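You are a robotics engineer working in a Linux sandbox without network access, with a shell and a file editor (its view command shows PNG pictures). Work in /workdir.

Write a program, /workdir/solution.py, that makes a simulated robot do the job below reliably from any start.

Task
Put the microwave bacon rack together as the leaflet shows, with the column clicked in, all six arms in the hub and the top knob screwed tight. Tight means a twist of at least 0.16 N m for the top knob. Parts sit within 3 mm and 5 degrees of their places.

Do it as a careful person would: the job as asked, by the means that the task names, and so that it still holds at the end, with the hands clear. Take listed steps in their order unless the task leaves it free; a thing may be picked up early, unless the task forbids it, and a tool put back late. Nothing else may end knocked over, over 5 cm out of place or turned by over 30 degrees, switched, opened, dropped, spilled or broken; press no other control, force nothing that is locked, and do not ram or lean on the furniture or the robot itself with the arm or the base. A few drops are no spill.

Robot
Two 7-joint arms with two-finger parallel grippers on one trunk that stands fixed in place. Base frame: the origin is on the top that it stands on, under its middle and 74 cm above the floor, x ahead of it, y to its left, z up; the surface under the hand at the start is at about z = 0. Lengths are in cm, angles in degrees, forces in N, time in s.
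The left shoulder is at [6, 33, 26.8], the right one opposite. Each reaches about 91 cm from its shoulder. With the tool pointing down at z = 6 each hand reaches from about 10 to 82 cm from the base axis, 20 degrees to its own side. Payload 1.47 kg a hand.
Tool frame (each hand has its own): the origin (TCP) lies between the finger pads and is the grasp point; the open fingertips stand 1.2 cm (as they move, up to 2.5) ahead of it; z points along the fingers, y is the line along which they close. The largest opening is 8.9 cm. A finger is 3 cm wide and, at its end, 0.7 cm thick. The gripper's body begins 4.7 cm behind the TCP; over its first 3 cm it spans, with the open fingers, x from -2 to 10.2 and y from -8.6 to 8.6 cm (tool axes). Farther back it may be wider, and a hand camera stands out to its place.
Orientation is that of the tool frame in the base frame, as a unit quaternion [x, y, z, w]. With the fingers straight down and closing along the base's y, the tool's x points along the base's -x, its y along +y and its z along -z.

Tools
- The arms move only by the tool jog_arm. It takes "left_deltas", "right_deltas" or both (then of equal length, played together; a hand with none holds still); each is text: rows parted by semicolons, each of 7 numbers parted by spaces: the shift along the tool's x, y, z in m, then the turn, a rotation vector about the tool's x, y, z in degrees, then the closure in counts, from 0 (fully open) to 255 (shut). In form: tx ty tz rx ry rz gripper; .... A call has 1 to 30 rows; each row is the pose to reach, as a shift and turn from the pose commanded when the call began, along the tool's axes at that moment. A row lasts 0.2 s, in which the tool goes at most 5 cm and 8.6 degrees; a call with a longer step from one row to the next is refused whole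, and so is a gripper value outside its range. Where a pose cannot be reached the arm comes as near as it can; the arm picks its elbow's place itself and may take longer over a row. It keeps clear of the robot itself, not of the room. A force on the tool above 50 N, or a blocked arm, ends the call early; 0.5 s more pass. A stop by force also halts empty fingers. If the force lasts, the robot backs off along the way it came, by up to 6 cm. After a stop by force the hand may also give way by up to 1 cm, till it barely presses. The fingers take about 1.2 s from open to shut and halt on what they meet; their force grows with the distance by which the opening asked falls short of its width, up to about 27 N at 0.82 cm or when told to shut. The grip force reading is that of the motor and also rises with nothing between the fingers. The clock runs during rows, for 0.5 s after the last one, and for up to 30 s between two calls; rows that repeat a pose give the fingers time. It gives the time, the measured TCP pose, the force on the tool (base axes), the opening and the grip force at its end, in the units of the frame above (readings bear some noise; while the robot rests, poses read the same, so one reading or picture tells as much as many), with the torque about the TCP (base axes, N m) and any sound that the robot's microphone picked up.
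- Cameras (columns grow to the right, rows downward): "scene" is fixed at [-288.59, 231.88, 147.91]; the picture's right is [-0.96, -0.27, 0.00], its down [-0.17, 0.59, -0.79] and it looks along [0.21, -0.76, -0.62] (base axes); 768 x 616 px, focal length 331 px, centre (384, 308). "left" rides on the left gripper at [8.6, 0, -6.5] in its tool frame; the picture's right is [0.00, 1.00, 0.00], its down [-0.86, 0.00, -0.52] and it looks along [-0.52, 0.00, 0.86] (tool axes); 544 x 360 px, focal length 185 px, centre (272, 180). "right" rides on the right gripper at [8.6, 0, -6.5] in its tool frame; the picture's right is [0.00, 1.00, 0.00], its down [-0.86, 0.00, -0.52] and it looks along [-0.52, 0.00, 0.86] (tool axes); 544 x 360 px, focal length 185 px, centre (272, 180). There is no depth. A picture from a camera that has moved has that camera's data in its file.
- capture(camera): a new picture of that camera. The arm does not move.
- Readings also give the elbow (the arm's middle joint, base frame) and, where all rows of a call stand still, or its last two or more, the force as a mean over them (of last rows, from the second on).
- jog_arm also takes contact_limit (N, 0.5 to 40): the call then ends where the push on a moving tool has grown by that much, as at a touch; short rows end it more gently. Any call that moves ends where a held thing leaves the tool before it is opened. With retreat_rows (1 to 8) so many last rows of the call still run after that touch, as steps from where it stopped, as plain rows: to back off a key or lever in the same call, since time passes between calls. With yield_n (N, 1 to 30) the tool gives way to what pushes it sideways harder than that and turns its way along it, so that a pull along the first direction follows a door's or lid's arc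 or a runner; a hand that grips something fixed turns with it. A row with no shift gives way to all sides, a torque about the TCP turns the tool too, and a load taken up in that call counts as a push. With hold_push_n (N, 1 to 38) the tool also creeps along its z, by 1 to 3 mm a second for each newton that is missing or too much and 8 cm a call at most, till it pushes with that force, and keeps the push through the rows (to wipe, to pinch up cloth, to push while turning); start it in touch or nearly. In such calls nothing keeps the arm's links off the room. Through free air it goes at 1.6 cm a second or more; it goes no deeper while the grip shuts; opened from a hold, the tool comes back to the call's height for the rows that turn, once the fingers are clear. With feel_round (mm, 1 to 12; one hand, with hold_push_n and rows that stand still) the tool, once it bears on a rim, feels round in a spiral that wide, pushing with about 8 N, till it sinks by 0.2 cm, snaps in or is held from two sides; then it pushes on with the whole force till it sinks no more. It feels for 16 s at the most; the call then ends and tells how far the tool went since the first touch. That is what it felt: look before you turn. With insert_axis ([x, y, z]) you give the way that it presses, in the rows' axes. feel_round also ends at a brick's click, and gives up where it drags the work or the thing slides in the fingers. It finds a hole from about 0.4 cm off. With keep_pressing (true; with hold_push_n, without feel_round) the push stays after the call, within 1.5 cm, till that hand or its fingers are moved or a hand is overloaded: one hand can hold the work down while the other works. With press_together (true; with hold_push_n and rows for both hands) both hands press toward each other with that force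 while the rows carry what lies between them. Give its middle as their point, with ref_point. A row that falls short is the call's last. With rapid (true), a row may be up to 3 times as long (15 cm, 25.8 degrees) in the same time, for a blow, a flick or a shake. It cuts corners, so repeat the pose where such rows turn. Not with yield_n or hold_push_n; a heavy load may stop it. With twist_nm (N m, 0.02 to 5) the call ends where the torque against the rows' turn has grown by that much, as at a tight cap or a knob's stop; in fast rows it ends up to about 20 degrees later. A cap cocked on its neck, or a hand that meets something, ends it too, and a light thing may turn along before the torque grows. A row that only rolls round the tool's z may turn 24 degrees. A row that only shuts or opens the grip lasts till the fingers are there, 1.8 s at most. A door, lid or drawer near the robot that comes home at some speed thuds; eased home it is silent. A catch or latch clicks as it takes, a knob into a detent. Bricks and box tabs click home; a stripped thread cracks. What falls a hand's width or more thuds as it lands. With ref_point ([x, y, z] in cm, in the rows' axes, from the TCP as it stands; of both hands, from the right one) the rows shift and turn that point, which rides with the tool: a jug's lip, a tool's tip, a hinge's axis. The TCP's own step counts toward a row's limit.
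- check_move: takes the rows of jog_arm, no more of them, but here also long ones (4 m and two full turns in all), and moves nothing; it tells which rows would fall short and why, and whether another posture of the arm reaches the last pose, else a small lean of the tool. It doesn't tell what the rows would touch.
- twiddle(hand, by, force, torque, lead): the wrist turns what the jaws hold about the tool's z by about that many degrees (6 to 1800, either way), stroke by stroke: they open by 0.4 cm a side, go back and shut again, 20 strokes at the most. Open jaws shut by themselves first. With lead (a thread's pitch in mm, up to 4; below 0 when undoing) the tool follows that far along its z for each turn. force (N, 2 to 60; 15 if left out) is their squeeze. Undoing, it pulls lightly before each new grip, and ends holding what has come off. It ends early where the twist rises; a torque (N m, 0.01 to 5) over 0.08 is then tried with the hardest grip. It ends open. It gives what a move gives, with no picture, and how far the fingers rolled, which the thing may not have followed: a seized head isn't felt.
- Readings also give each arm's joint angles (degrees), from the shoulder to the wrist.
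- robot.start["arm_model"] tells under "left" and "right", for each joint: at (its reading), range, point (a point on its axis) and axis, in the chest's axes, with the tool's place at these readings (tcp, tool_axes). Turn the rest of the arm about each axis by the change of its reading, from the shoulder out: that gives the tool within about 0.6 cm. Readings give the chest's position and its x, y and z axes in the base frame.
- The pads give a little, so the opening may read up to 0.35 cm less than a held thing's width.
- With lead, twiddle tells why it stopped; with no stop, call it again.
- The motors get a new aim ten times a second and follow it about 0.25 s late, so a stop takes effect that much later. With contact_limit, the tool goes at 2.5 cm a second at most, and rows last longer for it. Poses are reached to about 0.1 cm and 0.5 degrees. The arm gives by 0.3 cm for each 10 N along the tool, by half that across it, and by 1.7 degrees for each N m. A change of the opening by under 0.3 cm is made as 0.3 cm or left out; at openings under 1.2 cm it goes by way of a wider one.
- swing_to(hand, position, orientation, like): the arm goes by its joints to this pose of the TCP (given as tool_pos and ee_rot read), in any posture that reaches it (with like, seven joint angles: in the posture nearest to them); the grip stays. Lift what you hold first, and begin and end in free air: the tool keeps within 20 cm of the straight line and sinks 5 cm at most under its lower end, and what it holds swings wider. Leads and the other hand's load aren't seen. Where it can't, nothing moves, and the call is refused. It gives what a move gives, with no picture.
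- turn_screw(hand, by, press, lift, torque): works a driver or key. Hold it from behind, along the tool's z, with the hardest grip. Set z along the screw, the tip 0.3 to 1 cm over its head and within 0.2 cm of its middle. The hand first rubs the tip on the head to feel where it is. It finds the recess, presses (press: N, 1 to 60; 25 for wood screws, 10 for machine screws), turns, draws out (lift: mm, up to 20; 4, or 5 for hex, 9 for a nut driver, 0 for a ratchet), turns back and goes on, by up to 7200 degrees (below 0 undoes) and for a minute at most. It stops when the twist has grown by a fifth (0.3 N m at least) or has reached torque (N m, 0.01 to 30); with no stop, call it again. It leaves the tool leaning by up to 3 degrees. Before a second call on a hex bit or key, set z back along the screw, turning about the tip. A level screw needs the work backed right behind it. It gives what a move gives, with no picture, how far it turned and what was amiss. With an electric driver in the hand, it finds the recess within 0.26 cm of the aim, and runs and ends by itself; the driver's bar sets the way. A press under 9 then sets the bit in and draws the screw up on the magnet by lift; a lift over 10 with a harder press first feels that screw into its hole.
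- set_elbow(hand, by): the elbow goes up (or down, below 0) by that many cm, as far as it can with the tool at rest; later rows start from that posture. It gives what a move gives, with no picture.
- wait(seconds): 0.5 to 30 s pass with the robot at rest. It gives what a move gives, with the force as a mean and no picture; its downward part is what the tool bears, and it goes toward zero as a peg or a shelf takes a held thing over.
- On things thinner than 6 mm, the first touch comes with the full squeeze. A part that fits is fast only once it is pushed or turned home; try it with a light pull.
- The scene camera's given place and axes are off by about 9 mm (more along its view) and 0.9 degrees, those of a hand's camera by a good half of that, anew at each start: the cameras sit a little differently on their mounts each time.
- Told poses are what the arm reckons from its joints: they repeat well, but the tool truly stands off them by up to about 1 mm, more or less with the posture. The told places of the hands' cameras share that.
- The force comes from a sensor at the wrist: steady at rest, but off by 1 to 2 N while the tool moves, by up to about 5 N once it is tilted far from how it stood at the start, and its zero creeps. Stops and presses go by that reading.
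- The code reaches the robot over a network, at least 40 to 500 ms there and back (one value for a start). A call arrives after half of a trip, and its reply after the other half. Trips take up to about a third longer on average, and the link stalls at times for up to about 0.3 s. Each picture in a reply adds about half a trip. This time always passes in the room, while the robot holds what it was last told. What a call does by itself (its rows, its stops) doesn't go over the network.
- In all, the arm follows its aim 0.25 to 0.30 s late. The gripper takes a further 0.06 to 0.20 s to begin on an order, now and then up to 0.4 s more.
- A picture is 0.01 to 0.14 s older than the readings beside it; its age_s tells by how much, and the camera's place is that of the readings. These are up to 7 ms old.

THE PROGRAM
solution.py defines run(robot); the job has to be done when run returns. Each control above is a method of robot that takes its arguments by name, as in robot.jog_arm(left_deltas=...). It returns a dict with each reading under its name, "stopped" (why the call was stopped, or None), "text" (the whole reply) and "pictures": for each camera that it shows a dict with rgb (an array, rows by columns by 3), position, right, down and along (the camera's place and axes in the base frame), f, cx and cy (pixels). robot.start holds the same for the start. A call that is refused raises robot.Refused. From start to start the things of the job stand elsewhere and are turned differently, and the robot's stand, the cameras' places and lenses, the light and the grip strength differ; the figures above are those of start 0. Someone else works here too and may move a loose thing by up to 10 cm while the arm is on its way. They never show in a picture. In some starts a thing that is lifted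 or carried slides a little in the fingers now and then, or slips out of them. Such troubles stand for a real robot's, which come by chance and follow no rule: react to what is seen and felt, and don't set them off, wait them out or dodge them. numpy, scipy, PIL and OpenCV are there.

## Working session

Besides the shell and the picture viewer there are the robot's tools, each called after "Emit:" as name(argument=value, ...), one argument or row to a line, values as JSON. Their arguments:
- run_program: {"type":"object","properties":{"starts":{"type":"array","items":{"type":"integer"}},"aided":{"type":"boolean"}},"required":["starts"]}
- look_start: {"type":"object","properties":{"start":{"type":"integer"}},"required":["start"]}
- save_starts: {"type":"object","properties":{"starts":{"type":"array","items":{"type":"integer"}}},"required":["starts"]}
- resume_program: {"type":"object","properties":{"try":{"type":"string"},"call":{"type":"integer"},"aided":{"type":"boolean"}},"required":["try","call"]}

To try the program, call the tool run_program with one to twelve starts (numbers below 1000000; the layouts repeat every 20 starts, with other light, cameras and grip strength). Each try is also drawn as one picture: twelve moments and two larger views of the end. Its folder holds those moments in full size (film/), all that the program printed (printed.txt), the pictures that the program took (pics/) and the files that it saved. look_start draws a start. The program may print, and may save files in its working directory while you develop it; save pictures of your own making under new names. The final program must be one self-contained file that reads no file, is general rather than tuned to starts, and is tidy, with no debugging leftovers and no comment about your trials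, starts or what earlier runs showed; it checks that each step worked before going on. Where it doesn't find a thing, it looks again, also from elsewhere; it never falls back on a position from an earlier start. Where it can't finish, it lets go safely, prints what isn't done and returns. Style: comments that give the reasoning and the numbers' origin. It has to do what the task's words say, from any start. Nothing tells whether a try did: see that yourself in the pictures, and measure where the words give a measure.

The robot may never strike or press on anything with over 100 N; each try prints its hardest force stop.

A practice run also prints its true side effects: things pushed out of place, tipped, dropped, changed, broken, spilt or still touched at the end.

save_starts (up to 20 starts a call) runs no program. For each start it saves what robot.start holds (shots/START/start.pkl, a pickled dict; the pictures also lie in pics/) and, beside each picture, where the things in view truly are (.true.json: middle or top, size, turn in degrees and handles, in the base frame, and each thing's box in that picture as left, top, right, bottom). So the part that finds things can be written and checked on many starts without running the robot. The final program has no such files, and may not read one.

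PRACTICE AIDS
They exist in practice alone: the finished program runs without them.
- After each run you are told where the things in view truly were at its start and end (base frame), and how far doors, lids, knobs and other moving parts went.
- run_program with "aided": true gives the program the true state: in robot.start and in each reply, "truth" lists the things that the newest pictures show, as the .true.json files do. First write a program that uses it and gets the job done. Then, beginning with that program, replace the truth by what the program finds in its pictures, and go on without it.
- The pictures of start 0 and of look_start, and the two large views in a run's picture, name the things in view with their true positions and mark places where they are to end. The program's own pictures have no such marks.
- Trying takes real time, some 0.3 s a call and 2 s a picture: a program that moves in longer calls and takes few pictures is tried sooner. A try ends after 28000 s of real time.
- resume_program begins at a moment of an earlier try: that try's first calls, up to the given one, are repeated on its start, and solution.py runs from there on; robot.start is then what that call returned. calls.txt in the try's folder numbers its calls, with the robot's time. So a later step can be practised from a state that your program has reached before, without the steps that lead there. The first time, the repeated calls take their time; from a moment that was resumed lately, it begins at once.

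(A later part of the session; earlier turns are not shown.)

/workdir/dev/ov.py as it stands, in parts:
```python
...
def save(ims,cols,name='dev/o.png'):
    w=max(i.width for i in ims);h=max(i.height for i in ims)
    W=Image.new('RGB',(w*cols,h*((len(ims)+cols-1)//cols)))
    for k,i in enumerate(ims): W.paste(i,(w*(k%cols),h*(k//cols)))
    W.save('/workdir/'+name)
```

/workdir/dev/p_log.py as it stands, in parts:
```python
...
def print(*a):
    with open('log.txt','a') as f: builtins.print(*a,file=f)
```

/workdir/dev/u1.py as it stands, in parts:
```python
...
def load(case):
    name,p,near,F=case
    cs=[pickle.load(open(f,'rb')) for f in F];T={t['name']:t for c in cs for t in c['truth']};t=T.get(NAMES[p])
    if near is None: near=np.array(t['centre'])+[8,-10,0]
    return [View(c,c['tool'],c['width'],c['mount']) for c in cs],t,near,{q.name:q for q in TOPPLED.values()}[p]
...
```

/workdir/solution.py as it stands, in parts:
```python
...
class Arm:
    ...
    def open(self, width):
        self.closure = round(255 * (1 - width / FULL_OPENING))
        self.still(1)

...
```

Emit:
run_program(
  starts=[500,501,502,503,504,505,506,507,508,509],
)

```text
start 500: the program ran to its end; ended at 765 s after 479 calls; force stops 0; side effects: none; picture: runs/058_start500/film.png
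truly, at the start (base frame, cm): drip dish middle [32.9, 23.4, 1.5], turned 82.0 degrees; round grate middle [35.0, 57.1, 1.6], turned -88.0 degrees; rack hub middle [29.8, 42.9, 2.2], turned -88.0 degrees; rack arm middle [44.2, -19.0, 2.1], turned -89.0 degrees; rack arm middle [40.2, -19.1, 2.1], turned -89.0 degrees; rack arm middle [36.2, -19.1, 2.1], turned -89.0 degrees; rack arm middle [32.2, -19.1, 2.1], turned -89.0 degrees; rack arm middle [28.2, -19.2, 2.1], turned -89.0 degrees; rack arm middle [24.2, -19.2, 2.1], turned -89.0 degrees; splatter shield middle [34.1, -4.8, 2.5], turned -89.0 degrees; rack column middle [40.3, 42.5, 10.4], turned -88.0 degrees; bacon rack leaflet middle [58.5, 29.1, 13.3], turned -84.0 degrees; second bacon rack tray middle [34.1, -9.4, 1.0], turned -89.0 degrees; first bacon rack tray middle [31.5, 51.7, 1.3], turned -88.0 degrees
truly, at the end (base frame, cm): drip dish middle [33.0, 23.4, 1.5], turned 82.0 degrees; round grate middle [33.1, 23.4, 2.0], turned -158.0 degrees; rack hub middle [33.0, 23.4, 15.8], turned -157.0 degrees; rack arm middle [28.5, 21.4, 16.0], turned -157.0 degrees; rack arm middle [33.6, 28.3, 16.0], turned 83.0 degrees; rack arm middle [37.6, 25.3, 16.0], turned 23.0 degrees; rack arm middle [29.1, 26.3, 16.0], turned 143.0 degrees; rack arm middle [37.0, 20.4, 16.0], turned -37.0 degrees; rack arm middle [32.5, 18.5, 16.0], turned -97.0 degrees; splatter shield middle [33.0, 23.4, 17.6], turned -56.0 degrees; rack column middle [33.0, 23.4, 10.8], turned -97.0 degrees; top knob middle [33.0, 23.4, 21.1], turned -166.0 degrees; bacon rack leaflet middle [58.5, 29.1, 13.3], turned -84.0 degrees; first bacon rack tray middle [31.5, 51.7, 1.3], turned -88.0 degrees; second bacon rack tray middle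 [34.1, -9.4, 1.0], turned -89.0 degrees
The rack is together and the knob is tight.

start 501: the program ran to its end; ended at 780 s after 479 calls; force stops 0; side effects: none; picture: runs/058_start501/film.png
truly, at the start (base frame, cm): drip dish middle [33.2, 19.9, 1.5], turned -81.0 degrees; round grate middle [31.1, 53.7, 1.7], turned -90.0 degrees; rack hub middle [25.5, 39.7, 2.2], turned -90.0 degrees; rack arm middle [36.7, -18.5, 2.1], turned -81.0 degrees; rack arm middle [32.8, -19.2, 2.1], turned -81.0 degrees; rack arm middle [28.8, -19.8, 2.1], turned -81.0 degrees; rack arm middle [24.9, -20.4, 2.1], turned -81.0 degrees; splatter shield middle [24.5, -6.0, 2.5], turned -81.0 degrees; rack column middle [36.0, 39.0, 10.4], turned -90.0 degrees; bacon rack leaflet middle [56.4, 31.5, 13.3], turned -90.0 degrees; second bacon rack tray middle [25.3, -10.6, 1.0], turned -81.0 degrees
truly, at the end (base frame, cm): drip dish middle [33.3, 19.8, 1.5], turned -81.0 degrees; round grate middle [33.2, 19.9, 2.0], turned -141.0 degrees; rack hub middle [33.3, 19.8, 15.8], turned -141.0 degrees; rack arm middle [37.1, 22.9, 16.0], turned 39.0 degrees; rack arm middle [29.5, 16.7, 16.0], turned -141.0 degrees; rack arm middle [32.5, 24.6, 16.0], turned 99.0 degrees; rack arm middle [28.7, 21.5, 16.0], turned 159.0 degrees; rack arm middle [37.9, 18.1, 16.0], turned -21.0 degrees; rack arm middle [34.1, 14.9, 16.0], turned -81.0 degrees; splatter shield middle [33.3, 19.8, 17.6], turned -42.0 degrees; rack column middle [33.3, 19.8, 10.8], turned -141.0 degrees; top knob middle [33.3, 19.8, 21.1], turned 170.0 degrees; bacon rack leaflet middle [56.4, 31.5, 13.3], turned -90.0 degrees; first bacon rack tray middle [27.4, 48.5, 1.3], turned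 -90.0 degrees; second bacon rack tray middle [25.3, -10.6, 1.0], turned -81.0 degrees
The rack is together and the knob is tight.

start 502: the program ran to its end; ended at 884 s after 451 calls; force stops 0; side effects: none; picture: runs/058_start502/film.png
truly, at the start (base frame, cm): drip dish middle [36.5, 19.9, 1.5], turned 0.0 degrees; round grate middle [36.1, 53.7, 1.7], turned -90.0 degrees; rack hub middle [30.5, 39.7, 2.2], turned -90.0 degrees; rack arm middle [42.9, -18.8, 2.1], turned -94.0 degrees; rack arm middle [38.9, -18.5, 2.1], turned -94.0 degrees; rack arm middle [34.9, -18.2, 2.1], turned -94.0 degrees; rack arm middle [31.0, -18.0, 2.1], turned -94.0 degrees; rack arm middle [27.0, -17.7, 2.1], turned -94.0 degrees; splatter shield middle [33.9, -3.8, 2.5], turned -94.0 degrees; rack column middle [41.0, 39.0, 10.4], turned -90.0 degrees; bacon rack leaflet middle [60.9, 20.7, 13.3], turned -89.0 degrees; second bacon rack tray middle [33.6, -8.4, 1.0], turned -94.0 degrees; first bacon rack tray middle [32.5, 48.5, 1.3], turned -90.0 degrees
truly, at the end (base frame, cm): drip dish middle [36.6, 19.8, 1.5], turned -1.0 degrees; round grate middle [36.6, 19.9, 2.0], turned -150.0 degrees; rack hub middle [36.6, 19.8, 15.8], turned -122.0 degrees; rack arm middle [34.0, 15.6, 16.0], turned -122.0 degrees; rack arm middle [41.6, 19.6, 16.0], turned -2.0 degrees; rack arm middle [31.7, 20.0, 16.0], turned 178.0 degrees; rack arm middle [39.0, 15.5, 16.0], turned -62.0 degrees; rack arm middle [39.3, 24.0, 16.0], turned 58.0 degrees; rack arm middle [34.3, 24.2, 16.0], turned 118.0 degrees; splatter shield middle [36.7, 19.8, 17.6], turned -64.0 degrees; rack column middle [36.6, 19.8, 10.8], turned -122.0 degrees; top knob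 middle [36.6, 19.8, 21.1], turned 168.0 degrees; bacon rack leaflet middle [60.9, 20.7, 13.3], turned -89.0 degrees; first bacon rack tray middle [32.5, 48.5, 1.3], turned -90.0 degrees; second bacon rack tray middle [33.6, -8.4, 1.0], turned -94.0 degrees
The rack is together and the knob is tight.

start 503: the program ran to its end; ended at 804 s after 498 calls; force stops 0; side effects: none; picture: runs/058_start503/film.png
truly, at the start (base frame, cm): drip dish middle [31.5, 20.4, 1.5], turned -82.0 degrees; round grate middle [30.5, 53.4, 1.6], turned -91.0 degrees; rack hub middle [24.7, 39.5, 2.2], turned -91.0 degrees; rack arm middle [38.2, -17.7, 2.1], turned -82.0 degrees; rack arm middle [34.2, -18.3, 2.1], turned -82.0 degrees; rack arm middle [30.3, -18.9, 2.1], turned -82.0 degrees; rack arm middle [26.3, -19.5, 2.1], turned -82.0 degrees; rack arm middle [22.4, -20.1, 2.1], turned -82.0 degrees; rack arm middle [18.4, -20.7, 2.1], turned -82.0 degrees; splatter shield middle [26.2, -5.0, 2.5], turned -82.0 degrees; rack column middle [35.2, 38.6, 10.4], turned -91.0 degrees; bacon rack leaflet middle [54.9, 23.5, 13.3], turned -87.0 degrees; second bacon rack tray middle [26.9, -9.6, 1.0], turned -82.0 degrees; first bacon rack tray middle [26.8, 48.3, 1.3], turned -91.0 degrees
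truly, at the end (base frame, cm): drip dish middle [31.6, 20.4, 1.5], turned -82.0 degrees; round grate middle [31.6, 20.4, 2.0], turned -144.0 degrees; rack hub middle [31.6, 20.3, 15.8], turned -143.0 degrees; rack arm middle [36.2, 18.4, 16.0], turned -23.0 degrees; rack arm middle [31.0, 25.2, 16.0], turned 97.0 degrees; rack arm middle [35.6, 23.3, 16.0], turned 37.0 degrees; rack arm middle [27.7, 17.4, 16.0], turned -143.0 degrees; rack arm middle [27.1, 22.2, 16.0], turned 157.0 degrees; rack arm middle [32.3, 15.4, 16.0], turned -83.0 degrees; splatter shield middle [31.7, 20.3, 17.6], turned -51.0 degrees; rack column middle [31.6, 20.4, 10.8], turned -143.0 degrees; top knob middle [31.6, 20.4, 21.1], turned 168.0 degrees; bacon rack leaflet middle [54.9, 23.5, 13.3], turned -87.0 degrees; first bacon rack tray middle [26.8, 48.2, 1.3], turned -91.0 degrees; second bacon rack tray middle [26.9, -9.6, 1.0], turned -82.0 degrees
The rack is together and the knob is tight.

start 504: the program ran to its end; ended at 825 s after 474 calls; force stops 0; side effects: none; picture: runs/058_start504/film.png
truly, at the start (base frame, cm): drip dish middle [26.5, 24.6, 1.5], turned 104.0 degrees; round grate middle [36.1, 58.7, 1.7], turned -90.0 degrees; rack hub middle [30.5, 44.7, 2.2], turned -90.0 degrees; rack arm middle [43.1, -16.8, 2.1], turned -85.0 degrees; rack arm middle [39.1, -17.2, 2.1], turned -85.0 degrees; rack arm middle [35.1, -17.5, 2.1], turned -85.0 degrees; rack arm middle [31.1, -17.8, 2.1], turned -85.0 degrees; rack arm middle [27.1, -18.1, 2.1], turned -85.0 degrees; rack arm middle [23.1, -18.4, 2.1], turned -85.0 degrees; splatter shield middle [32.0, -3.4, 2.5], turned -85.0 degrees; rack column middle [41.0, 44.0, 10.4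], turned -90.0 degrees; bacon rack leaflet middle [60.9, 36.5, 13.3], turned -92.0 degrees; second bacon rack tray middle [32.3, -8.0, 1.0], turned -85.0 degrees
truly, at the end (base frame, cm): drip dish middle [26.6, 24.6, 1.5], turned 104.0 degrees; round grate middle [26.5, 24.7, 2.0], turned -167.0 degrees; rack hub middle [26.6, 24.6, 15.8], turned -136.0 degrees; rack arm middle [21.9, 26.0, 16.0], turned 164.0 degrees; rack arm middle [30.2, 28.0, 16.0], turned 44.0 degrees; rack arm middle [31.4, 23.3, 16.0], turned -16.0 degrees; rack arm middle [27.8, 19.8, 16.0], turned -76.0 degrees; rack arm middle [25.4, 29.4, 16.0], turned 104.0 degrees; rack arm middle [23.1, 21.2, 16.0], turned -136.0 degrees; splatter shield middle [26.6, 24.6, 17.6], turned -54.0 degrees; rack column middle [26.6, 24.6, 10.8], turned -136.0 degrees; top knob middle [26.6, 24.6, 21.1], turned 173.0 degrees; first bacon rack tray middle [32.5, 53.5, 1.3], turned -90.0 degrees; bacon rack leaflet middle [60.9, 36.5, 13.3], turned -92.0 degrees; second bacon rack tray middle [32.3, -8.0, 1.0], turned -85.0 degrees
The rack is together and the knob is tight.

start 505: the program ran to its end; ended at 712 s after 494 calls; force stops 0; side effects: none; picture: runs/058_start505/film.png
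truly, at the start (base frame, cm): drip dish middle [23.9, 24.8, 1.5], turned -76.0 degrees; round grate middle [26.1, 58.7, 1.7], turned -90.0 degrees; rack hub middle [20.5, 44.7, 2.2], turned -90.0 degrees; rack arm middle [33.6, -13.2, 2.1], turned -85.0 degrees; rack arm middle [29.6, -13.6, 2.1], turned -85.0 degrees; rack arm middle [25.6, -14.0, 2.1], turned -85.0 degrees; rack arm middle [21.6, -14.4, 2.1], turned -85.0 degrees; splatter shield middle [22.3, 0.1, 2.5], turned -85.0 degrees; rack column middle [31.0, 44.0, 10.4], turned -90.0 degrees; bacon rack leaflet middle [50.3, 24.9, 13.3], turned -91.0 degrees; second bacon rack tray middle [22.7, -4.5, 1.0], turned -85.0 degrees
truly, at the end (base frame, cm): drip dish middle [24.0, 24.8, 1.5], turned -76.0 degrees; round grate middle [23.9, 24.8, 2.0], turned -166.0 degrees; rack hub middle [24.0, 24.8, 15.8], turned -137.0 degrees; rack arm middle [25.1, 20.0, 16.0], turned -77.0 degrees; rack arm middle [22.9, 29.6, 16.0], turned 103.0 degrees; rack arm middle [20.4, 21.4, 16.0], turned -137.0 degrees; rack arm middle [27.6, 28.2, 16.0], turned 43.0 degrees; rack arm middle [28.7, 23.3, 16.0], turned -17.0 degrees; rack arm middle [19.3, 26.2, 16.0], turned 163.0 degrees; splatter shield middle [24.0, 24.8, 17.6], turned -46.0 degrees; rack column middle [24.0, 24.8, 10.8], turned -136.0 degrees; top knob middle [24.0, 24.8, 21.1], turned 148.0 degrees; bacon rack leaflet middle [50.3, 24.9, 13.3], turned -91.0 degrees; first bacon rack tray middle [22.5, 53.4, 1.3], turned -90.0 degrees; second bacon rack tray middle [22.7, -4.5, 1.0], turned -85.0 degrees
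The rack is together and the knob is tight.

start 506: the program ran to its end; ended at 731 s after 475 calls; force stops 0; side effects: none; picture: runs/058_start506/film.png
truly, at the start (base frame, cm): drip dish middle [36.6, 22.8, 1.5], turned 170.0 degrees; round grate middle [36.6, 55.2, 1.6], turned -91.0 degrees; rack hub middle [30.8, 41.3, 2.1], turned -91.0 degrees; rack arm middle [40.6, -16.1, 2.1], turned -82.0 degrees; rack arm middle [36.7, -16.7, 2.1], turned -82.0 degrees; rack arm middle [32.7, -17.2, 2.1], turned -82.0 degrees; rack arm middle [28.7, -17.8, 2.1], turned -82.0 degrees; rack arm middle [24.8, -18.4, 2.1], turned -82.0 degrees; splatter shield middle [28.6, -3.4, 2.5], turned -82.0 degrees; rack column middle [41.3, 40.5, 10.4], turned -91.0 degrees; top knob middle [23.7, 48.3, 1.8], turned -91.0 degrees; bacon rack leaflet middle [60.9, 30.3, 13.3], turned -91.0 degrees; second bacon rack tray middle [29.3, -7.9, 1.0], turned -82.0 degrees; first bacon rack tray middle [33.0, 50.1, 1.3], turned -91.0 degrees
truly, at the end (base frame, cm): drip dish middle [36.7, 22.8, 1.5], turned 169.0 degrees; round grate middle [36.8, 22.7, 2.0], turned -160.0 degrees; rack hub middle [36.7, 22.8, 15.8], turned -130.0 degrees; rack arm middle [38.4, 18.1, 16.0], turned -70.0 degrees; rack arm middle [31.8, 23.6, 16.0], turned 170.0 degrees; rack arm middle [35.0, 27.4, 16.0], turned 110.0 degrees; rack arm middle [41.6, 21.9, 16.0], turned -10.0 degrees; rack arm middle [39.8, 26.6, 16.0], turned 50.0 degrees; rack arm middle [33.5, 19.0, 16.0], turned -130.0 degrees; splatter shield middle [36.7, 22.8, 17.6], turned -42.0 degrees; rack column middle [36.7, 22.8, 10.8], turned -130.0 degrees; top knob middle [36.7, 22.8, 21.1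], turned -175.0 degrees; bacon rack leaflet middle [60.9, 30.3, 13.3], turned -91.0 degrees; first bacon rack tray middle [32.9, 50.1, 1.3], turned -91.0 degrees; second bacon rack tray middle [29.3, -7.9, 1.0], turned -82.0 degrees
The rack is together and the knob is tight.

start 507: the program ran to its end; ended at 799 s after 465 calls; force stops 0; side effects: none; picture: runs/058_start507/film.png
truly, at the start (base frame, cm): drip dish middle [36.2, 22.7, 1.5], turned -176.0 degrees; round grate middle [34.6, 56.1, 1.6], turned -83.0 degrees; rack hub middle [30.7, 41.6, 2.1], turned -83.0 degrees; rack arm middle [40.2, -18.0, 2.1], turned -103.0 degrees; rack arm middle [36.3, -17.2, 2.1], turned -103.0 degrees; rack arm middle [32.4, -16.3, 2.1], turned -103.0 degrees; rack arm middle [28.5, -15.4, 2.1], turned -103.0 degrees; rack arm middle [24.6, -14.5, 2.1], turned -103.0 degrees; rack arm middle [20.7, -13.6, 2.1], turned -103.0 degrees; splatter shield middle [33.7, -1.9, 2.5], turned -103.0 degrees; rack column middle [41.2, 42.1, 10.4], turned -83.0 degrees; bacon rack leaflet middle [59.9, 24.9, 13.3], turned -90.0 degrees; second bacon rack tray middle [32.6, -6.4, 1.0], turned -103.0 degrees; first bacon rack tray middle [31.6, 50.5, 1.3], turned -83.0 degrees
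truly, at the end (base frame, cm): drip dish middle [36.3, 22.7, 1.5], turned -176.0 degrees; round grate middle [36.3, 22.7, 2.0], turned -146.0 degrees; rack hub middle [36.3, 22.7, 15.8], turned -116.0 degrees; rack arm middle [39.0, 18.6, 16.0], turned -56.0 degrees; rack arm middle [33.6, 26.8, 16.0], turned 124.0 degrees; rack arm middle [41.2, 23.1, 16.0], turned 4.0 degrees; rack arm middle [31.4, 22.4, 16.0], turned -176.0 degrees; rack arm middle [34.1, 18.3, 16.0], turned -116.0 degrees; rack arm middle [38.5, 27.1, 16.0], turned 64.0 degrees; splatter shield middle [36.3, 22.7, 17.6], turned -66.0 degrees; rack column middle [36.3, 22.7, 10.8], turned -115.0 degrees; top knob middle [36.3, 22.7, 21.1], turned -172.0 degrees; bacon rack leaflet middle [59.9, 24.9, 13.3], turned -90.0 degrees; first bacon rack tray middle [31.5, 50.5, 1.3], turned -83.0 degrees; second bacon rack tray middle [32.6, -6.4, 1.0], turned -103.0 degrees
The rack is together and the knob is tight.

start 508: the program ran to its end; ended at 674 s after 460 calls; force stops 0; side effects: none; picture: runs/058_start508/film.png
truly, at the start (base frame, cm): drip dish middle [30.0, 22.7, 1.5], turned -90.0 degrees; round grate middle [31.1, 53.7, 1.7], turned -90.0 degrees; rack hub middle [25.5, 39.7, 2.2], turned -90.0 degrees; rack arm middle [38.7, -20.4, 2.1], turned -82.0 degrees; rack arm middle [34.7, -20.9, 2.1], turned -82.0 degrees; rack arm middle [30.8, -21.4, 2.1], turned -82.0 degrees; rack arm middle [26.8, -22.0, 2.1], turned -82.0 degrees; splatter shield middle [26.9, -7.5, 2.5], turned -82.0 degrees; rack column middle [36.0, 39.0, 10.4], turned -90.0 degrees; bacon rack leaflet middle [56.0, 23.2, 13.3], turned -92.0 degrees; second bacon rack tray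 middle [27.5, -12.1, 1.0], turned -82.0 degrees; first bacon rack tray middle [27.5, 48.5, 1.3], turned -90.0 degrees
truly, at the end (base frame, cm): drip dish middle [30.0, 22.7, 1.5], turned -90.0 degrees; round grate middle [30.0, 22.7, 2.0], turned -150.0 degrees; rack hub middle [30.1, 22.7, 15.8], turned -151.0 degrees; rack arm middle [34.4, 25.1, 16.0], turned 29.0 degrees; rack arm middle [30.2, 27.6, 16.0], turned 89.0 degrees; rack arm middle [25.7, 20.3, 16.0], turned -151.0 degrees; rack arm middle [34.3, 20.2, 16.0], turned -31.0 degrees; rack arm middle [29.9, 17.8, 16.0], turned -91.0 degrees; rack arm middle [25.8, 25.3, 16.0], turned 149.0 degrees; splatter shield middle [30.0, 22.7, 17.6], turned -43.0 degrees; rack column middle [30.0, 22.7, 10.8], turned -90.0 degrees; top knob middle [30.0, 22.7, 21.1], turned 170.0 degrees; bacon rack leaflet middle [56.0, 23.2, 13.3], turned -92.0 degrees; first bacon rack tray middle [27.4, 48.4, 1.3], turned -90.0 degrees
The rack is together and the knob is tight.

start 509: the program ran to its end; ended at 709 s after 454 calls; force stops 0; side effects: none; picture: runs/058_start509/film.png
truly, at the start (base frame, cm): drip dish middle [28.2, 19.2, 1.5], turned 0.0 degrees; round grate middle [30.3, 52.0, 1.6], turned -91.0 degrees; rack hub middle [24.4, 38.1, 2.2], turned -91.0 degrees; rack arm middle [38.2, -20.9, 2.1], turned -94.0 degrees; rack arm middle [34.2, -20.6, 2.1], turned -94.0 degrees; rack arm middle [30.2, -20.4, 2.1], turned -94.0 degrees; rack arm middle [26.2, -20.2, 2.1], turned -94.0 degrees; splatter shield middle [29.1, -6.0, 2.5], turned -94.0 degrees; rack column middle [34.9, 37.2, 10.4], turned -91.0 degrees; bacon rack leaflet middle [55.3, 22.2, 13.3],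 turned -86.0 degrees; second bacon rack tray middle [28.8, -10.6, 1.0], turned -94.0 degrees; first bacon rack tray middle [26.6, 46.8, 1.3], turned -91.0 degrees
truly, at the end (base frame, cm): drip dish middle [28.3, 19.2, 1.5], turned 0.0 degrees; round grate middle [28.5, 19.1, 2.0], turned -150.0 degrees; rack hub middle [28.4, 19.1, 15.8], turned -119.0 degrees; rack arm middle [33.3, 19.2, 16.0], turned 1.0 degrees; rack arm middle [23.4, 19.1, 16.0], turned -179.0 degrees; rack arm middle [25.9, 23.4, 16.0], turned 121.0 degrees; rack arm middle [30.9, 14.9, 16.0], turned -59.0 degrees; rack arm middle [25.9, 14.8, 16.0], turned -119.0 degrees; rack arm middle [30.8, 23.4, 16.0], turned 61.0 degrees; splatter shield middle [28.4, 19.1, 17.6], turned -66.0 degrees; rack column middle [28.3, 19.2, 10.8], turned -120.0 degrees; top knob middle [28.3, 19.2, 21.1], turned 164.0 degrees; bacon rack leaflet middle [55.3, 22.2, 13.3], turned -86.0 degrees; first bacon rack tray middle [26.5, 46.8, 1.3], turned -91.0 degrees; second bacon rack tray middle [28.8, -10.6, 1.0], turned -94.0 degrees
The rack is together and the knob is tight.
```

Emit:
run_program(
  starts=[510,511,512,513,514,515,516,517,518,519],
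)

```text
start 510: the program ran to its end; ended at 698 s after 472 calls; force stops 0; side effects: none; picture: runs/059_start510/film.png
truly, at the start (base frame, cm): drip dish middle [23.6, 21.2, 1.5], turned -8.0 degrees; round grate middle [31.1, 53.7, 1.7], turned -90.0 degrees; rack hub middle [25.5, 39.7, 2.2], turned -90.0 degrees; rack arm middle [36.5, -20.5, 2.1], turned -96.0 degrees; rack arm middle [32.5, -20.0, 2.1], turned -96.0 degrees; rack arm middle [28.6, -19.6, 2.1], turned -96.0 degrees; rack arm middle [24.6, -19.2, 2.1], turned -96.0 degrees; rack arm middle [20.6, -18.8, 2.1], turned -96.0 degrees; rack arm middle [16.6, -18.3, 2.1], turned -96.0 degrees; splatter shield middle [28.1, -5.2, 2.5], turned -96.0 degrees; rack column middle [36.0, 39.0, 10.4], turned -90.0 degrees; top knob middle [18.3, 46.5, 1.8], turned -90.0 degrees; bacon rack leaflet middle [54.6, 20.8, 13.3], turned -91.0 degrees; second bacon rack tray middle [27.6, -9.8, 1.0], turned -96.0 degrees
truly, at the end (base frame, cm): drip dish middle [23.7, 21.2, 1.5], turned -8.0 degrees; round grate middle [23.8, 21.2, 2.0], turned -159.0 degrees; rack hub middle [23.8, 21.2, 15.8], turned -128.0 degrees; rack arm middle [28.6, 20.5, 16.0], turned -8.0 degrees; rack arm middle [18.9, 21.9, 16.0], turned 172.0 degrees; rack arm middle [21.9, 25.8, 16.0], turned 112.0 degrees; rack arm middle [26.8, 25.0, 16.0], turned 52.0 degrees; rack arm middle [20.7, 17.3, 16.0], turned -128.0 degrees; rack arm middle [25.6, 16.6, 16.0], turned -68.0 degrees; splatter shield middle [23.7, 21.2, 17.6], turned -70.0 degrees; rack column middle [23.7, 21.2, 10.8], turned -127.0 degrees; top knob middle [23.7, 21.2, 21.1], turned 153.0 degrees; bacon rack leaflet middle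 [54.6, 20.8, 13.3], turned -91.0 degrees; first bacon rack tray middle [27.5, 48.5, 1.3], turned -90.0 degrees; second bacon rack tray middle [27.6, -9.8, 1.0], turned -96.0 degrees
The rack is together and the knob is tight.

start 511: the program ran to its end; ended at 660 s after 461 calls; force stops 0; side effects: none; picture: runs/059_start511/film.png
truly, at the start (base frame, cm): drip dish middle [23.6, 18.5, 1.5], turned -104.0 degrees; round grate middle [31.3, 53.3, 1.6], turned -90.0 degrees; rack hub middle [25.6, 39.3, 2.2], turned -90.0 degrees; rack arm middle [37.0, -23.9, 2.1], turned -92.0 degrees; rack arm middle [33.0, -23.8, 2.1], turned -92.0 degrees; rack arm middle [29.0, -23.7, 2.1], turned -92.0 degrees; rack arm middle [25.0, -23.5, 2.1], turned -92.0 degrees; rack arm middle [21.0, -23.4, 2.1], turned -92.0 degrees; rack arm middle [17.0, -23.2, 2.1], turned -92.0 degrees; splatter shield middle [27.5, -9.3, 2.5], turned -92.0 degrees; rack column middle [36.1, 38.5, 10.4], turned -90.0 degrees; bacon rack leaflet middle [54.6, 23.7, 13.3], turned -89.0 degrees; second bacon rack tray middle [27.4, -13.9, 1.0], turned -92.0 degrees
truly, at the end (base frame, cm): drip dish middle [23.7, 18.5, 1.5], turned -104.0 degrees; round grate middle [23.8, 18.4, 2.0], turned -164.0 degrees; rack hub middle [23.7, 18.5, 15.8], turned -162.0 degrees; rack arm middle [19.0, 17.0, 16.0], turned -162.0 degrees; rack arm middle [28.5, 20.0, 16.0], turned 18.0 degrees; rack arm middle [20.1, 21.9, 16.0], turned 138.0 degrees; rack arm middle [27.4, 15.2, 16.0], turned -42.0 degrees; rack arm middle [24.8, 23.3, 16.0], turned 78.0 degrees; rack arm middle [22.7, 13.7, 16.0], turned -102.0 degrees; splatter shield middle [23.7, 18.5, 17.6],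 turned -68.0 degrees; top knob middle [23.7, 18.5, 21.1], turned 163.0 degrees; bacon rack leaflet middle [54.6, 23.7, 13.3], turned -89.0 degrees; first bacon rack tray middle [27.5, 48.1, 1.3], turned -90.0 degrees; second bacon rack tray middle [27.4, -13.9, 1.0], turned -92.0 degrees
The rack is together and the knob is tight.

start 512: the program ran to its end; ended at 682 s after 468 calls; force stops 0; side effects: none; picture: runs/059_start512/film.png
truly, at the start (base frame, cm): drip dish middle [23.8, 18.9, 1.5], turned 162.0 degrees; round grate middle [29.9, 53.1, 1.6], turned -87.0 degrees; rack hub middle [25.2, 38.8, 2.2], turned -87.0 degrees; rack arm middle [37.5, -19.8, 2.1], turned -80.0 degrees; rack arm middle [33.6, -20.4, 2.1], turned -80.0 degrees; rack arm middle [29.6, -21.1, 2.1], turned -80.0 degrees; rack arm middle [25.7, -21.8, 2.1], turned -80.0 degrees; rack arm middle [21.7, -22.5, 2.1], turned -80.0 degrees; rack arm middle [17.8, -23.1, 2.1], turned -80.0 degrees; splatter shield middle [25.2, -7.4, 2.5], turned -80.0 degrees; rack column middle [35.7, 38.7, 10.4], turned -87.0 degrees; bacon rack leaflet middle [53.8, 21.3, 13.3], turned -91.0 degrees; second bacon rack tray middle [26.0, -11.9, 1.0], turned -80.0 degrees
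truly, at the end (base frame, cm): drip dish middle [23.9, 18.8, 1.5], turned 162.0 degrees; round grate middle [24.0, 18.8, 2.0], turned -169.0 degrees; rack hub middle [23.9, 18.8, 15.8], turned -138.0 degrees; rack arm middle [28.6, 17.3, 16.0], turned -18.0 degrees; rack arm middle [25.0, 14.0, 16.0], turned -78.0 degrees; rack arm middle [27.6, 22.1, 16.0], turned 42.0 degrees; rack arm middle [20.3, 15.5, 16.0], turned -138.0 degrees; rack arm middle [19.3, 20.3, 16.0], turned 162.0 degrees; rack arm middle [22.9, 23.6, 16.0], turned 102.0 degrees; splatter shield middle [23.9, 18.9, 17.6], turned -55.0 degrees; rack column middle [23.9, 18.8, 10.8], turned -138.0 degrees; top knob middle [23.9, 18.8, 21.1], turned 161.0 degrees; bacon rack leaflet middle [53.8, 21.3, 13.3], turned -91.0 degrees; first bacon rack tray middle [26.6, 47.7, 1.3], turned -87.0 degrees; second bacon rack tray middle [26.0, -11.9, 1.0], turned -80.0 degrees
The rack is together and the knob is tight.

start 513: the program ran to its end; ended at 687 s after 453 calls; force stops 0; side effects: none; picture: runs/059_start513/film.png
truly, at the start (base frame, cm): drip dish middle [37.6, 19.6, 1.5], turned -87.0 degrees; round grate middle [35.8, 52.6, 1.6], turned -92.0 degrees; rack hub middle [29.8, 38.7, 2.2], turned -92.0 degrees; rack arm middle [42.0, -20.7, 2.1], turned -91.0 degrees; rack arm middle [38.0, -20.6, 2.1], turned -91.0 degrees; rack arm middle [34.0, -20.6, 2.1], turned -91.0 degrees; rack arm middle [30.0, -20.5, 2.1], turned -91.0 degrees; rack arm middle [26.0, -20.5, 2.1], turned -91.0 degrees; rack arm middle [22.0, -20.4, 2.1], turned -91.0 degrees; splatter shield middle [32.2, -6.2, 2.5], turned -91.0 degrees; rack column middle [40.3, 37.7, 10.4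], turned -92.0 degrees; top knob middle [22.8, 45.7, 1.8], turned -92.0 degrees; second bacon rack tray middle [32.1, -10.8, 1.0], turned -91.0 degrees; bacon rack leaflet middle [60.8, 20.0, 13.3], turned -87.0 degrees
truly, at the end (base frame, cm): drip dish middle [37.7, 19.6, 1.5], turned -87.0 degrees; round grate middle [37.7, 19.6, 2.0], turned -147.0 degrees; rack hub middle [37.7, 19.6, 15.8], turned -147.0 degrees; rack arm middle [37.5, 24.5, 16.0], turned 93.0 degrees; rack arm middle [33.3, 21.9, 16.0], turned 153.0 degrees; rack arm middle [42.1, 17.3, 16.0], turned -27.0 degrees; rack arm middle [37.9, 14.7, 16.0], turned -87.0 degrees; rack arm middle [33.5, 16.9, 16.0], turned -147.0 degrees; rack arm middle [41.9, 22.3, 16.0], turned 33.0 degrees; splatter shield middle [37.7, 19.6, 17.6], turned -58.0 degrees; rack column middle [37.7, 19.6, 10.8], turned -88.0 degrees; top knob middle [37.7, 19.6, 21.1], turned -175.0 degrees; bacon rack leaflet middle [60.8, 20.0, 13.3], turned -87.0 degrees; first bacon rack tray middle [31.9, 47.4, 1.3], turned -91.0 degrees; second bacon rack tray middle [32.1, -10.8, 1.0], turned -91.0 degrees
The rack is together and the knob is tight.

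start 514: the program ran to its end; ended at 810 s after 472 calls; force stops 0; side effects: none; picture: runs/059_start514/film.png
truly, at the start (base frame, cm): drip dish middle [29.6, 19.3, 1.5], turned 159.0 degrees; round grate middle [35.8, 53.3, 1.6], turned -88.0 degrees; rack hub middle [30.6, 39.1, 2.2], turned -88.0 degrees; rack arm middle [44.2, -21.6, 2.1], turned -88.0 degrees; rack arm middle [40.2, -21.8, 2.1], turned -88.0 degrees; rack arm middle [36.2, -21.9, 2.1], turned -88.0 degrees; rack arm middle [32.2, -22.1, 2.1], turned -88.0 degrees; rack arm middle [28.2, -22.2, 2.1], turned -88.0 degrees; splatter shield middle [33.6, -7.7, 2.5], turned -88.0 degrees; rack column middle [41.2, 38.7, 10.4], turned -88.0 degrees; bacon rack leaflet middle [58.7, 26.3, 13.3], turned -85.0 degrees; second bacon rack tray middle [33.8, -12.3, 1.0], turned -88.0 degrees
truly, at the end (base frame, cm): drip dish middle [29.7, 19.2, 1.5], turned 159.0 degrees; round grate middle [29.8, 19.1, 2.0], turned -141.0 degrees; rack hub middle [29.7, 19.2, 15.8], turned -141.0 degrees; rack arm middle [28.8, 24.1, 16.0], turned 100.0 degrees; rack arm middle [25.9, 16.1, 16.0], turned -141.0 degrees; rack arm middle [33.5, 22.4, 16.0], turned 39.0 degrees; rack arm middle [30.5, 14.4, 16.0], turned -80.0 degrees; rack arm middle [25.1, 21.0, 16.0], turned 159.0 degrees; rack arm middle [34.3, 17.5, 16.0], turned -21.0 degrees; splatter shield middle [29.7, 19.2, 17.6], turned -63.0 degrees; rack column middle [29.7, 19.2, 10.8], turned -140.0 degrees; top knob middle [29.7, 19.2, 21.1], turned 179.0 degrees; bacon rack leaflet middle [58.7, 26.3, 13.3], turned -85.0 degrees; first bacon rack tray middle [32.3, 48.0, 1.3], turned -88.0 degrees; second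 bacon rack tray middle [33.8, -12.3, 1.0], turned -88.0 degrees
The rack is together and the knob is tight.

start 515: the program ran to its end; ended at 703 s after 491 calls; force stops 0; side effects: none; picture: runs/059_start515/film.png
truly, at the start (base frame, cm): drip dish middle [29.0, 9.5, 1.5], turned -84.0 degrees; round grate middle [36.1, 43.7, 1.7], turned -90.0 degrees; rack hub middle [30.5, 29.7, 2.2], turned -90.0 degrees; rack arm middle [43.0, -27.3, 2.1], turned -80.0 degrees; rack arm middle [39.0, -28.0, 2.1], turned -80.0 degrees; rack arm middle [35.1, -28.7, 2.1], turned -80.0 degrees; rack arm middle [31.1, -29.4, 2.1], turned -80.0 degrees; splatter shield middle [30.6, -14.9, 2.5], turned -80.0 degrees; rack column middle [41.0, 29.0, 10.4], turned -90.0 degrees; bacon rack leaflet middle [61.4, 12.9, 13.3], turned -89.0 degrees; second bacon rack tray middle [31.4, -19.5, 1.0], turned -80.0 degrees
truly, at the end (base frame, cm): drip dish middle [29.0, 9.4, 1.5], turned -84.0 degrees; round grate middle [29.1, 9.4, 2.0], turned -144.0 degrees; rack hub middle [29.0, 9.4, 15.8], turned -144.0 degrees; rack arm middle [33.5, 7.4, 16.0], turned -24.0 degrees; rack arm middle [25.0, 6.5, 16.0], turned -144.0 degrees; rack arm middle [24.5, 11.5, 16.0], turned 156.0 degrees; rack arm middle [29.6, 4.5, 16.0], turned -84.0 degrees; rack arm middle [33.0, 12.3, 16.0], turned 36.0 degrees; rack arm middle [28.5, 14.3, 16.0], turned 96.0 degrees; splatter shield middle [29.0, 9.5, 17.6], turned -63.0 degrees; rack column middle [29.0, 9.4, 10.8], turned -144.0 degrees; top knob middle [29.0, 9.4, 21.1], turned -176.0 degrees; bacon rack leaflet middle [61.4, 12.9, 13.3], turned -89.0 degrees; first bacon rack tray middle [32.4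, 38.5, 1.3], turned -90.0 degrees; second bacon rack tray middle [31.4, -19.5, 1.0], turned -80.0 degrees
The rack is together and the knob is tight.

start 516: the program ran to its end; ended at 854 s after 471 calls; force stops 0; side effects: none; picture: runs/059_start516/film.png
truly, at the start (base frame, cm): drip dish middle [26.8, 24.9, 1.5], turned 157.0 degrees; round grate middle [36.1, 58.7, 1.7], turned -90.0 degrees; rack hub middle [30.5, 44.7, 2.2], turned -90.0 degrees; rack arm middle [41.9, -14.2, 2.1], turned -85.0 degrees; rack arm middle [37.9, -14.5, 2.1], turned -85.0 degrees; rack arm middle [33.9, -14.9, 2.1], turned -85.0 degrees; rack arm middle [29.9, -15.2, 2.1], turned -85.0 degrees; rack arm middle [26.0, -15.5, 2.1], turned -85.0 degrees; rack arm middle [22.0, -15.9, 2.1], turned -85.0 degrees; splatter shield middle [30.7, -0.8, 2.5], turned -85.0 degrees; rack column middle [41.0, 44.0, 10.4], turned -90.0 degrees; top knob middle [23.3, 51.5, 1.8], turned -90.0 degrees; bacon rack leaflet middle [58.8, 29.5, 13.3], turned -96.0 degrees; second bacon rack tray middle [31.1, -5.4, 1.0], turned -85.0 degrees; first bacon rack tray middle [32.5, 53.5, 1.3], turned -90.0 degrees
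truly, at the end (base frame, cm): drip dish middle [26.9, 25.0, 1.5], turned 157.0 degrees; round grate middle [27.0, 24.9, 2.0], turned -146.0 degrees; rack hub middle [26.9, 25.0, 15.8], turned -142.0 degrees; rack arm middle [30.9, 28.0, 16.0], turned 38.0 degrees; rack arm middle [31.5, 23.1, 16.0], turned -22.0 degrees; rack arm middle [27.6, 20.1, 16.0], turned -82.0 degrees; rack arm middle [26.3, 29.9, 16.0], turned 98.0 degrees; rack arm middle [22.4, 26.8, 16.0], turned 158.0 degrees; rack arm middle [23.0, 22.0, 16.0], turned -142.0 degrees; splatter shield middle [26.9, 25.0, 17.6], turned -58.0 degrees; rack column middle [26.9, 25.0, 10.8], turned -82.0 degrees; top knob middle [26.9, 25.0, 21.1], turned 177.0 degrees; bacon rack leaflet middle [58.8, 29.5, 13.3], turned -96.0 degrees; first bacon rack tray middle [32.5, 53.4, 1.3], turned -90.0 degrees; second bacon rack tray middle [31.1, -5.4, 1.0], turned -85.0 degrees
The rack is together and the knob is tight.

start 517: the program ran to its end; ended at 832 s after 490 calls; force stops 0; side effects: none; picture: runs/059_start517/film.png
truly, at the start (base frame, cm): drip dish middle [22.8, 13.5, 1.5], turned 78.0 degrees; round grate middle [30.1, 47.8, 1.6], turned -86.0 degrees; rack arm middle [37.2, -25.4, 2.1], turned -84.0 degrees; rack arm middle [33.3, -25.9, 2.1], turned -84.0 degrees; splatter shield middle [25.8, -12.2, 2.5], turned -84.0 degrees; rack column middle [36.1, 33.5, 10.4], turned -86.0 degrees; bacon rack leaflet middle [56.1, 14.9, 13.3], turned -93.0 degrees; second bacon rack tray middle [26.3, -16.8, 1.0], turned -84.0 degrees
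truly, at the end (base frame, cm): drip dish middle [22.9, 13.5, 1.5], turned 78.0 degrees; round grate middle [22.9, 13.4, 2.0], turned -162.0 degrees; rack hub middle [22.9, 13.5, 15.8], turned -162.0 degrees; rack arm middle [26.6, 10.1, 16.0], turned -42.0 degrees; rack arm middle [21.9, 8.6, 16.0], turned -102.0 degrees; rack arm middle [27.6, 15.0, 16.0], turned 18.0 degrees; rack arm middle [18.2, 11.9, 16.0], turned -162.0 degrees; rack arm middle [19.3, 16.7, 16.0], turned 138.0 degrees; rack arm middle [23.9, 18.3, 16.0], turned 78.0 degrees; splatter shield middle [22.9, 13.5, 17.6], turned -68.0 degrees; top knob middle [22.9, 13.5, 21.1], turned 168.0 degrees; bacon rack leaflet middle [56.1, 14.9, 13.3], turned -93.0 degrees; first bacon rack tray middle [26.9, 42.3, 1.3], turned -86.0 degrees; second bacon rack tray middle [26.3, -16.8, 1.0], turned -84.0 degrees
The rack is together and the knob is tight.

start 518: the program ran to its end; ended at 807 s after 488 calls; force stops 0; side effects: none; picture: runs/059_start518/film.png
truly, at the start (base frame, cm): drip dish middle [30.6, 24.5, 1.5], turned -56.0 degrees; round grate middle [36.1, 58.7, 1.7], turned -90.0 degrees; rack hub middle [30.5, 44.7, 2.2], turned -90.0 degrees; rack arm middle [42.3, -20.0, 2.1], turned -99.0 degrees; rack arm middle [38.3, -19.4, 2.1], turned -99.0 degrees; rack arm middle [34.4, -18.8, 2.1], turned -99.0 degrees; rack arm middle [30.4, -18.1, 2.1], turned -99.0 degrees; rack arm middle [26.5, -17.5, 2.1], turned -99.0 degrees; rack arm middle [22.5, -16.8, 2.1], turned -99.0 degrees; splatter shield middle [34.7, -4.3, 2.5], turned -99.0 degrees; rack column middle [41.0, 44.0, 10.4], turned -90.0 degrees; bacon rack leaflet middle [58.8, 32.5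, 13.3], turned -89.0 degrees; second bacon rack tray middle [33.9, -8.9, 1.0], turned -99.0 degrees
truly, at the end (base frame, cm): drip dish middle [30.7, 24.5, 1.5], turned -56.0 degrees; round grate middle [30.8, 24.5, 2.0], turned -147.0 degrees; rack hub middle [30.7, 24.5, 15.8], turned -116.0 degrees; rack arm middle [28.6, 20.0, 16.0], turned -116.0 degrees; rack arm middle [35.6, 24.8, 16.0], turned 4.0 degrees; rack arm middle [25.8, 24.1, 16.0], turned -176.0 degrees; rack arm middle [32.9, 28.9, 16.0], turned 64.0 degrees; rack arm middle [33.5, 20.4, 16.0], turned -56.0 degrees; rack arm middle [28.0, 28.6, 16.0], turned 124.0 degrees; splatter shield middle [30.7, 24.5, 17.6], turned -60.0 degrees; rack column middle [30.7, 24.5, 10.8], turned -116.0 degrees; top knob middle [30.7, 24.5, 21.1], turned 180.0 degrees; bacon rack leaflet middle [58.8, 32.5, 13.3], turned -89.0 degrees; first bacon rack tray middle [32.4, 53.5, 1.3], turned -90.0 degrees
The rack is together and the knob is tight.

start 519: the program ran to its end; ended at 709 s after 492 calls; force stops 0; side effects: none; picture: runs/059_start519/film.png
truly, at the start (base frame, cm): drip dish middle [22.4, 18.1, 1.5], turned 79.0 degrees; round grate middle [31.8, 52.3, 1.6], turned -94.0 degrees; rack hub middle [25.3, 38.8, 2.2], turned -94.0 degrees; rack arm middle [36.4, -19.7, 2.1], turned -91.0 degrees; rack arm middle [32.4, -19.7, 2.1], turned -91.0 degrees; rack arm middle [28.4, -19.6, 2.1], turned -91.0 degrees; splatter shield middle [26.6, -5.3, 2.5], turned -91.0 degrees; rack column middle [35.7, 37.3, 10.4], turned -94.0 degrees; bacon rack leaflet middle [54.7, 19.2, 13.3], turned -91.0 degrees; second bacon rack tray middle [26.6, -9.9, 1.0], turned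 -91.0 degrees; first bacon rack tray middle [27.9, 47.4, 1.3], turned -94.0 degrees
truly, at the end (base frame, cm): drip dish middle [22.5, 18.0, 1.5], turned 79.0 degrees; round grate middle [22.4, 18.0, 2.0], turned -161.0 degrees; rack hub middle [22.5, 18.0, 15.8], turned -161.0 degrees; rack arm middle [26.2, 14.7, 16.0], turned -41.0 degrees; rack arm middle [18.8, 21.2, 16.0], turned 139.0 degrees; rack arm middle [23.5, 22.8, 16.0], turned 79.0 degrees; rack arm middle [17.9, 16.4, 16.0], turned -161.0 degrees; rack arm middle [27.2, 19.6, 16.0], turned 19.0 degrees; rack arm middle [21.6, 13.1, 16.0], turned -101.0 degrees; splatter shield middle [22.5, 18.0, 17.6], turned -72.0 degrees; rack column middle [22.5, 18.0, 10.8], turned -161.0 degrees; top knob middle [22.5, 18.0, 21.1], turned 150.0 degrees; bacon rack leaflet middle [54.7, 19.2, 13.3], turned -91.0 degrees; second bacon rack tray middle [26.6, -9.9, 1.0], turned -91.0 degrees; first bacon rack tray middle [27.9, 47.4, 1.3], turned -94.0 degrees
The rack is together and the knob is tight.
```

```bash
cd /workdir && python - <<'E'
import json,glob,numpy as np
from PIL import Image
for d in sorted(glob.glob('runs/05[89]_start5*')):
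    P=[json.load(open(f)) for f in sorted(glob.glob(d+'/pics/*left.json'))][1:]
    T=[]
    for p in P:
        r,dn,a=(np.array(p[k]) for k in('right','down','along'))
        x=-0.857*dn-0.518*a; z=-0.518*dn+0.857*a
        T.append(np.array(p['position'])-8.6*x+6.5*z)
    T=np.array(T); rack=T[-1,:2]
    s=''
    for t in T[8:]:
        if np.linalg.norm(t[:2]-rack)<7.5: s+='r'
        elif t[2]<6.5 or (14.5<t[2]<17.5): s+='G'
        elif 29.3<t[2]<31 or t[2]>36: s+='S'
        else: s+='.'
    print(d[-3:],len(P),s.count('G'),s)
fs=sorted(glob.glob('runs/059_start519/pics/*left.png'))
ims=[Image.open(f) for f in (fs[-11],fs[-1])]
im=Image.new('RGB',(1088,360));[im.paste(i,(544*k,0)) for k,i in enumerate(ims)];im.save('/tmp/a.png')
E
md5sum solution.py runs/059_start519/solution.py
```

```text
500 83 11 ..Grrrrrr..Grrr..Grrr...Grrr..Grrr...Grrr...Grrr..Grrr..Grrrr..Grrr..Grrrrr
501 80 11 ..Grrrrrr..Grrr..Grrr..Grrr..Grrr..Grrr..Grrr..Grrr..Grrrr..Grrr..Grrrrr
502 80 11 ..Grrrrrr..Grrr..Grrr..Grrr..Grrr..Grrr..Grrr..Grrr..Grrrr..Grrr..Grrrrr
503 82 11 ..Grrrrrr..Grrr..Grrr..Grrr..Grrr..Grrr...Grrr..Grrr..Grrrrr..Grrr..Grrrrr
504 82 11 ..Grrrrrr..Grrr..Grrr..Grrr..Grrr...Grrr..Grrr..Grrr..Grrrrr..Grrr..Grrrrr
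505 83 11 ..Grrrrrr..Grrr..Grrr..Grrr..Grrr...Grrr...Grrr..Grrr..Grrrrr..Grrr..Grrrrr
506 82 11 ..Grrrrrr..Grrr..Grrr..Grrr..Grrr..Grrr..Grrr...Grrr...Grrrr..Grrr..Grrrrr
507 80 11 ..Grrrrrr..Grrr..Grrr..Grrr..Grrr..Grrr..Grrr..Grrr..Grrrr..Grrr..Grrrrr
508 80 11 ..Grrrrrr..Grrr..Grrr..Grrr..Grrr..Grrr..Grrr..Grrr..Grrrr..Grrr..Grrrrr
509 82 11 ..Grrrrrr..Grrr..Grrr..Grrr..Grrr..Grrr...Grrr...Grrr..Grrrr..Grrr..Grrrrr
510 83 11 ..Grrrrrr..Grrr..Grrr..Grrr..Grrr..Grrr..Grrr...Grrr...Grrrrr..Grrr..Grrrrr
511 81 11 ..Grrrrrr..Grrr..Grrr..Grrr..Grrr...Grrr..Grrr..Grrr..Grrrr..Grrr..Grrrrr
512 80 11 ..Grrrrrr..Grrr..Grrr..Grrr..Grrr..Grrr..Grrr..Grrr..Grrrr..Grrr..Grrrrr
513 80 11 ..Grrrrrr..Grrr..Grrr..Grrr..Grrr..Grrr..Grrr..Grrr..Grrrr..Grrr..Grrrrr
514 81 11 ..Grrrrrr..Grrr..Grrr..Grrr..Grrr..Grrr..Grrr..Grrr..Grrrrr..Grrr..Grrrrr
515 83 11 ..Grrrrrr..Grrr..Grrr..Grrr..Grrr..Grrr..Grrrrr...Grrr..Grrrr..Grrr..Grrrrr
516 80 11 ..Grrrrrr..Grrr..Grrr..Grrr..Grrr..Grrr..Grrr..Grrr..Grrrr..Grrr..Grrrrr
517 81 11 ..Grrrrrr..Grrr..Grrr..Grrr..Grrr..Grrr..Grrr..Grrr..Grrrrr..Grrr..Grrrrr
518 89 12 ..GrrrrSS..Grrrrrr..Grrr..Grrr..Grrr..Grrr..Grrr..Grrr..Grrr..Grrrr..Grrr..Grrrrr
519 83 11 ..Grrrrrr..Grrr..Grrr..Grrr..Grrr..Grrr..Grrr..Grrr...Grrrrrr..Grrr..Grrrrr
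14390fd0c2ae7afee114fea813038a77  solution.py
14390fd0c2ae7afee114fea813038a77  runs/059_start519/solution.py
```

View /tmp/a.png

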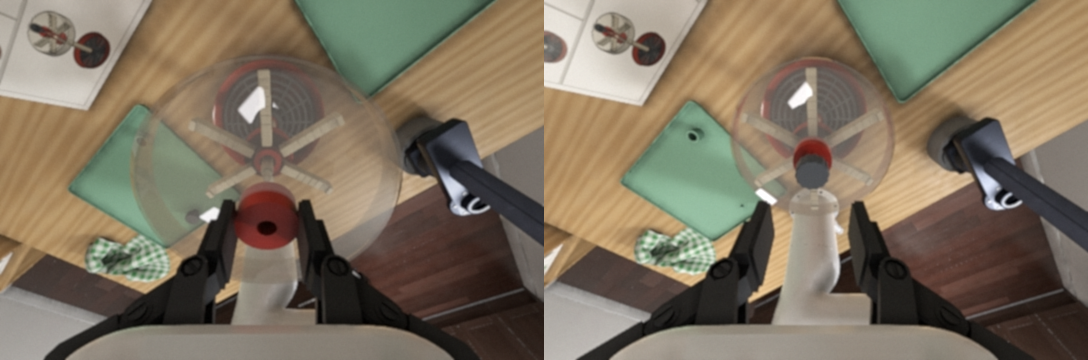

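```bash
cd /workdir && python - <<'E'
import glob,json
from PIL import Image
a=sorted(glob.glob('runs/059_start518/pics/*left.png'))[1:]
b=sorted(glob.glob('runs/059_start515/pics/*left.png'))[1:]
s='..Grrrrrr..Grrr..Grrr..Grrr..Grrr..Grrr..Grrrrr';k=8+len(s)-5
fs=[a[10],a[11],a[18],b[k+1],b[k+3],b[k+4]]
im=Image.new('RGB',(1632,720))
for n,f in enumerate(fs): im.paste(Image.open(f),(544*(n%3),360*(n//3)));print(f,json.load(open(f[:-3]+'json'))['position'])
im.save('/tmp/a.png')
E
```

```text
runs/059_start518/pics/049_left.png [42.68, 64.2, 10.36]
runs/059_start518/pics/056_left.png [38.87, 22.11, 36.46]
runs/059_start518/pics/082_left.png [42.4, 64.62, 15.27]
runs/059_start515/pics/271_left.png [28.52, 14.6, 29.31]
runs/059_start515/pics/291_left.png [28.52, 14.68, 29.07]
runs/059_start515/pics/301_left.png [36.36, 11.19, 36.22]
```

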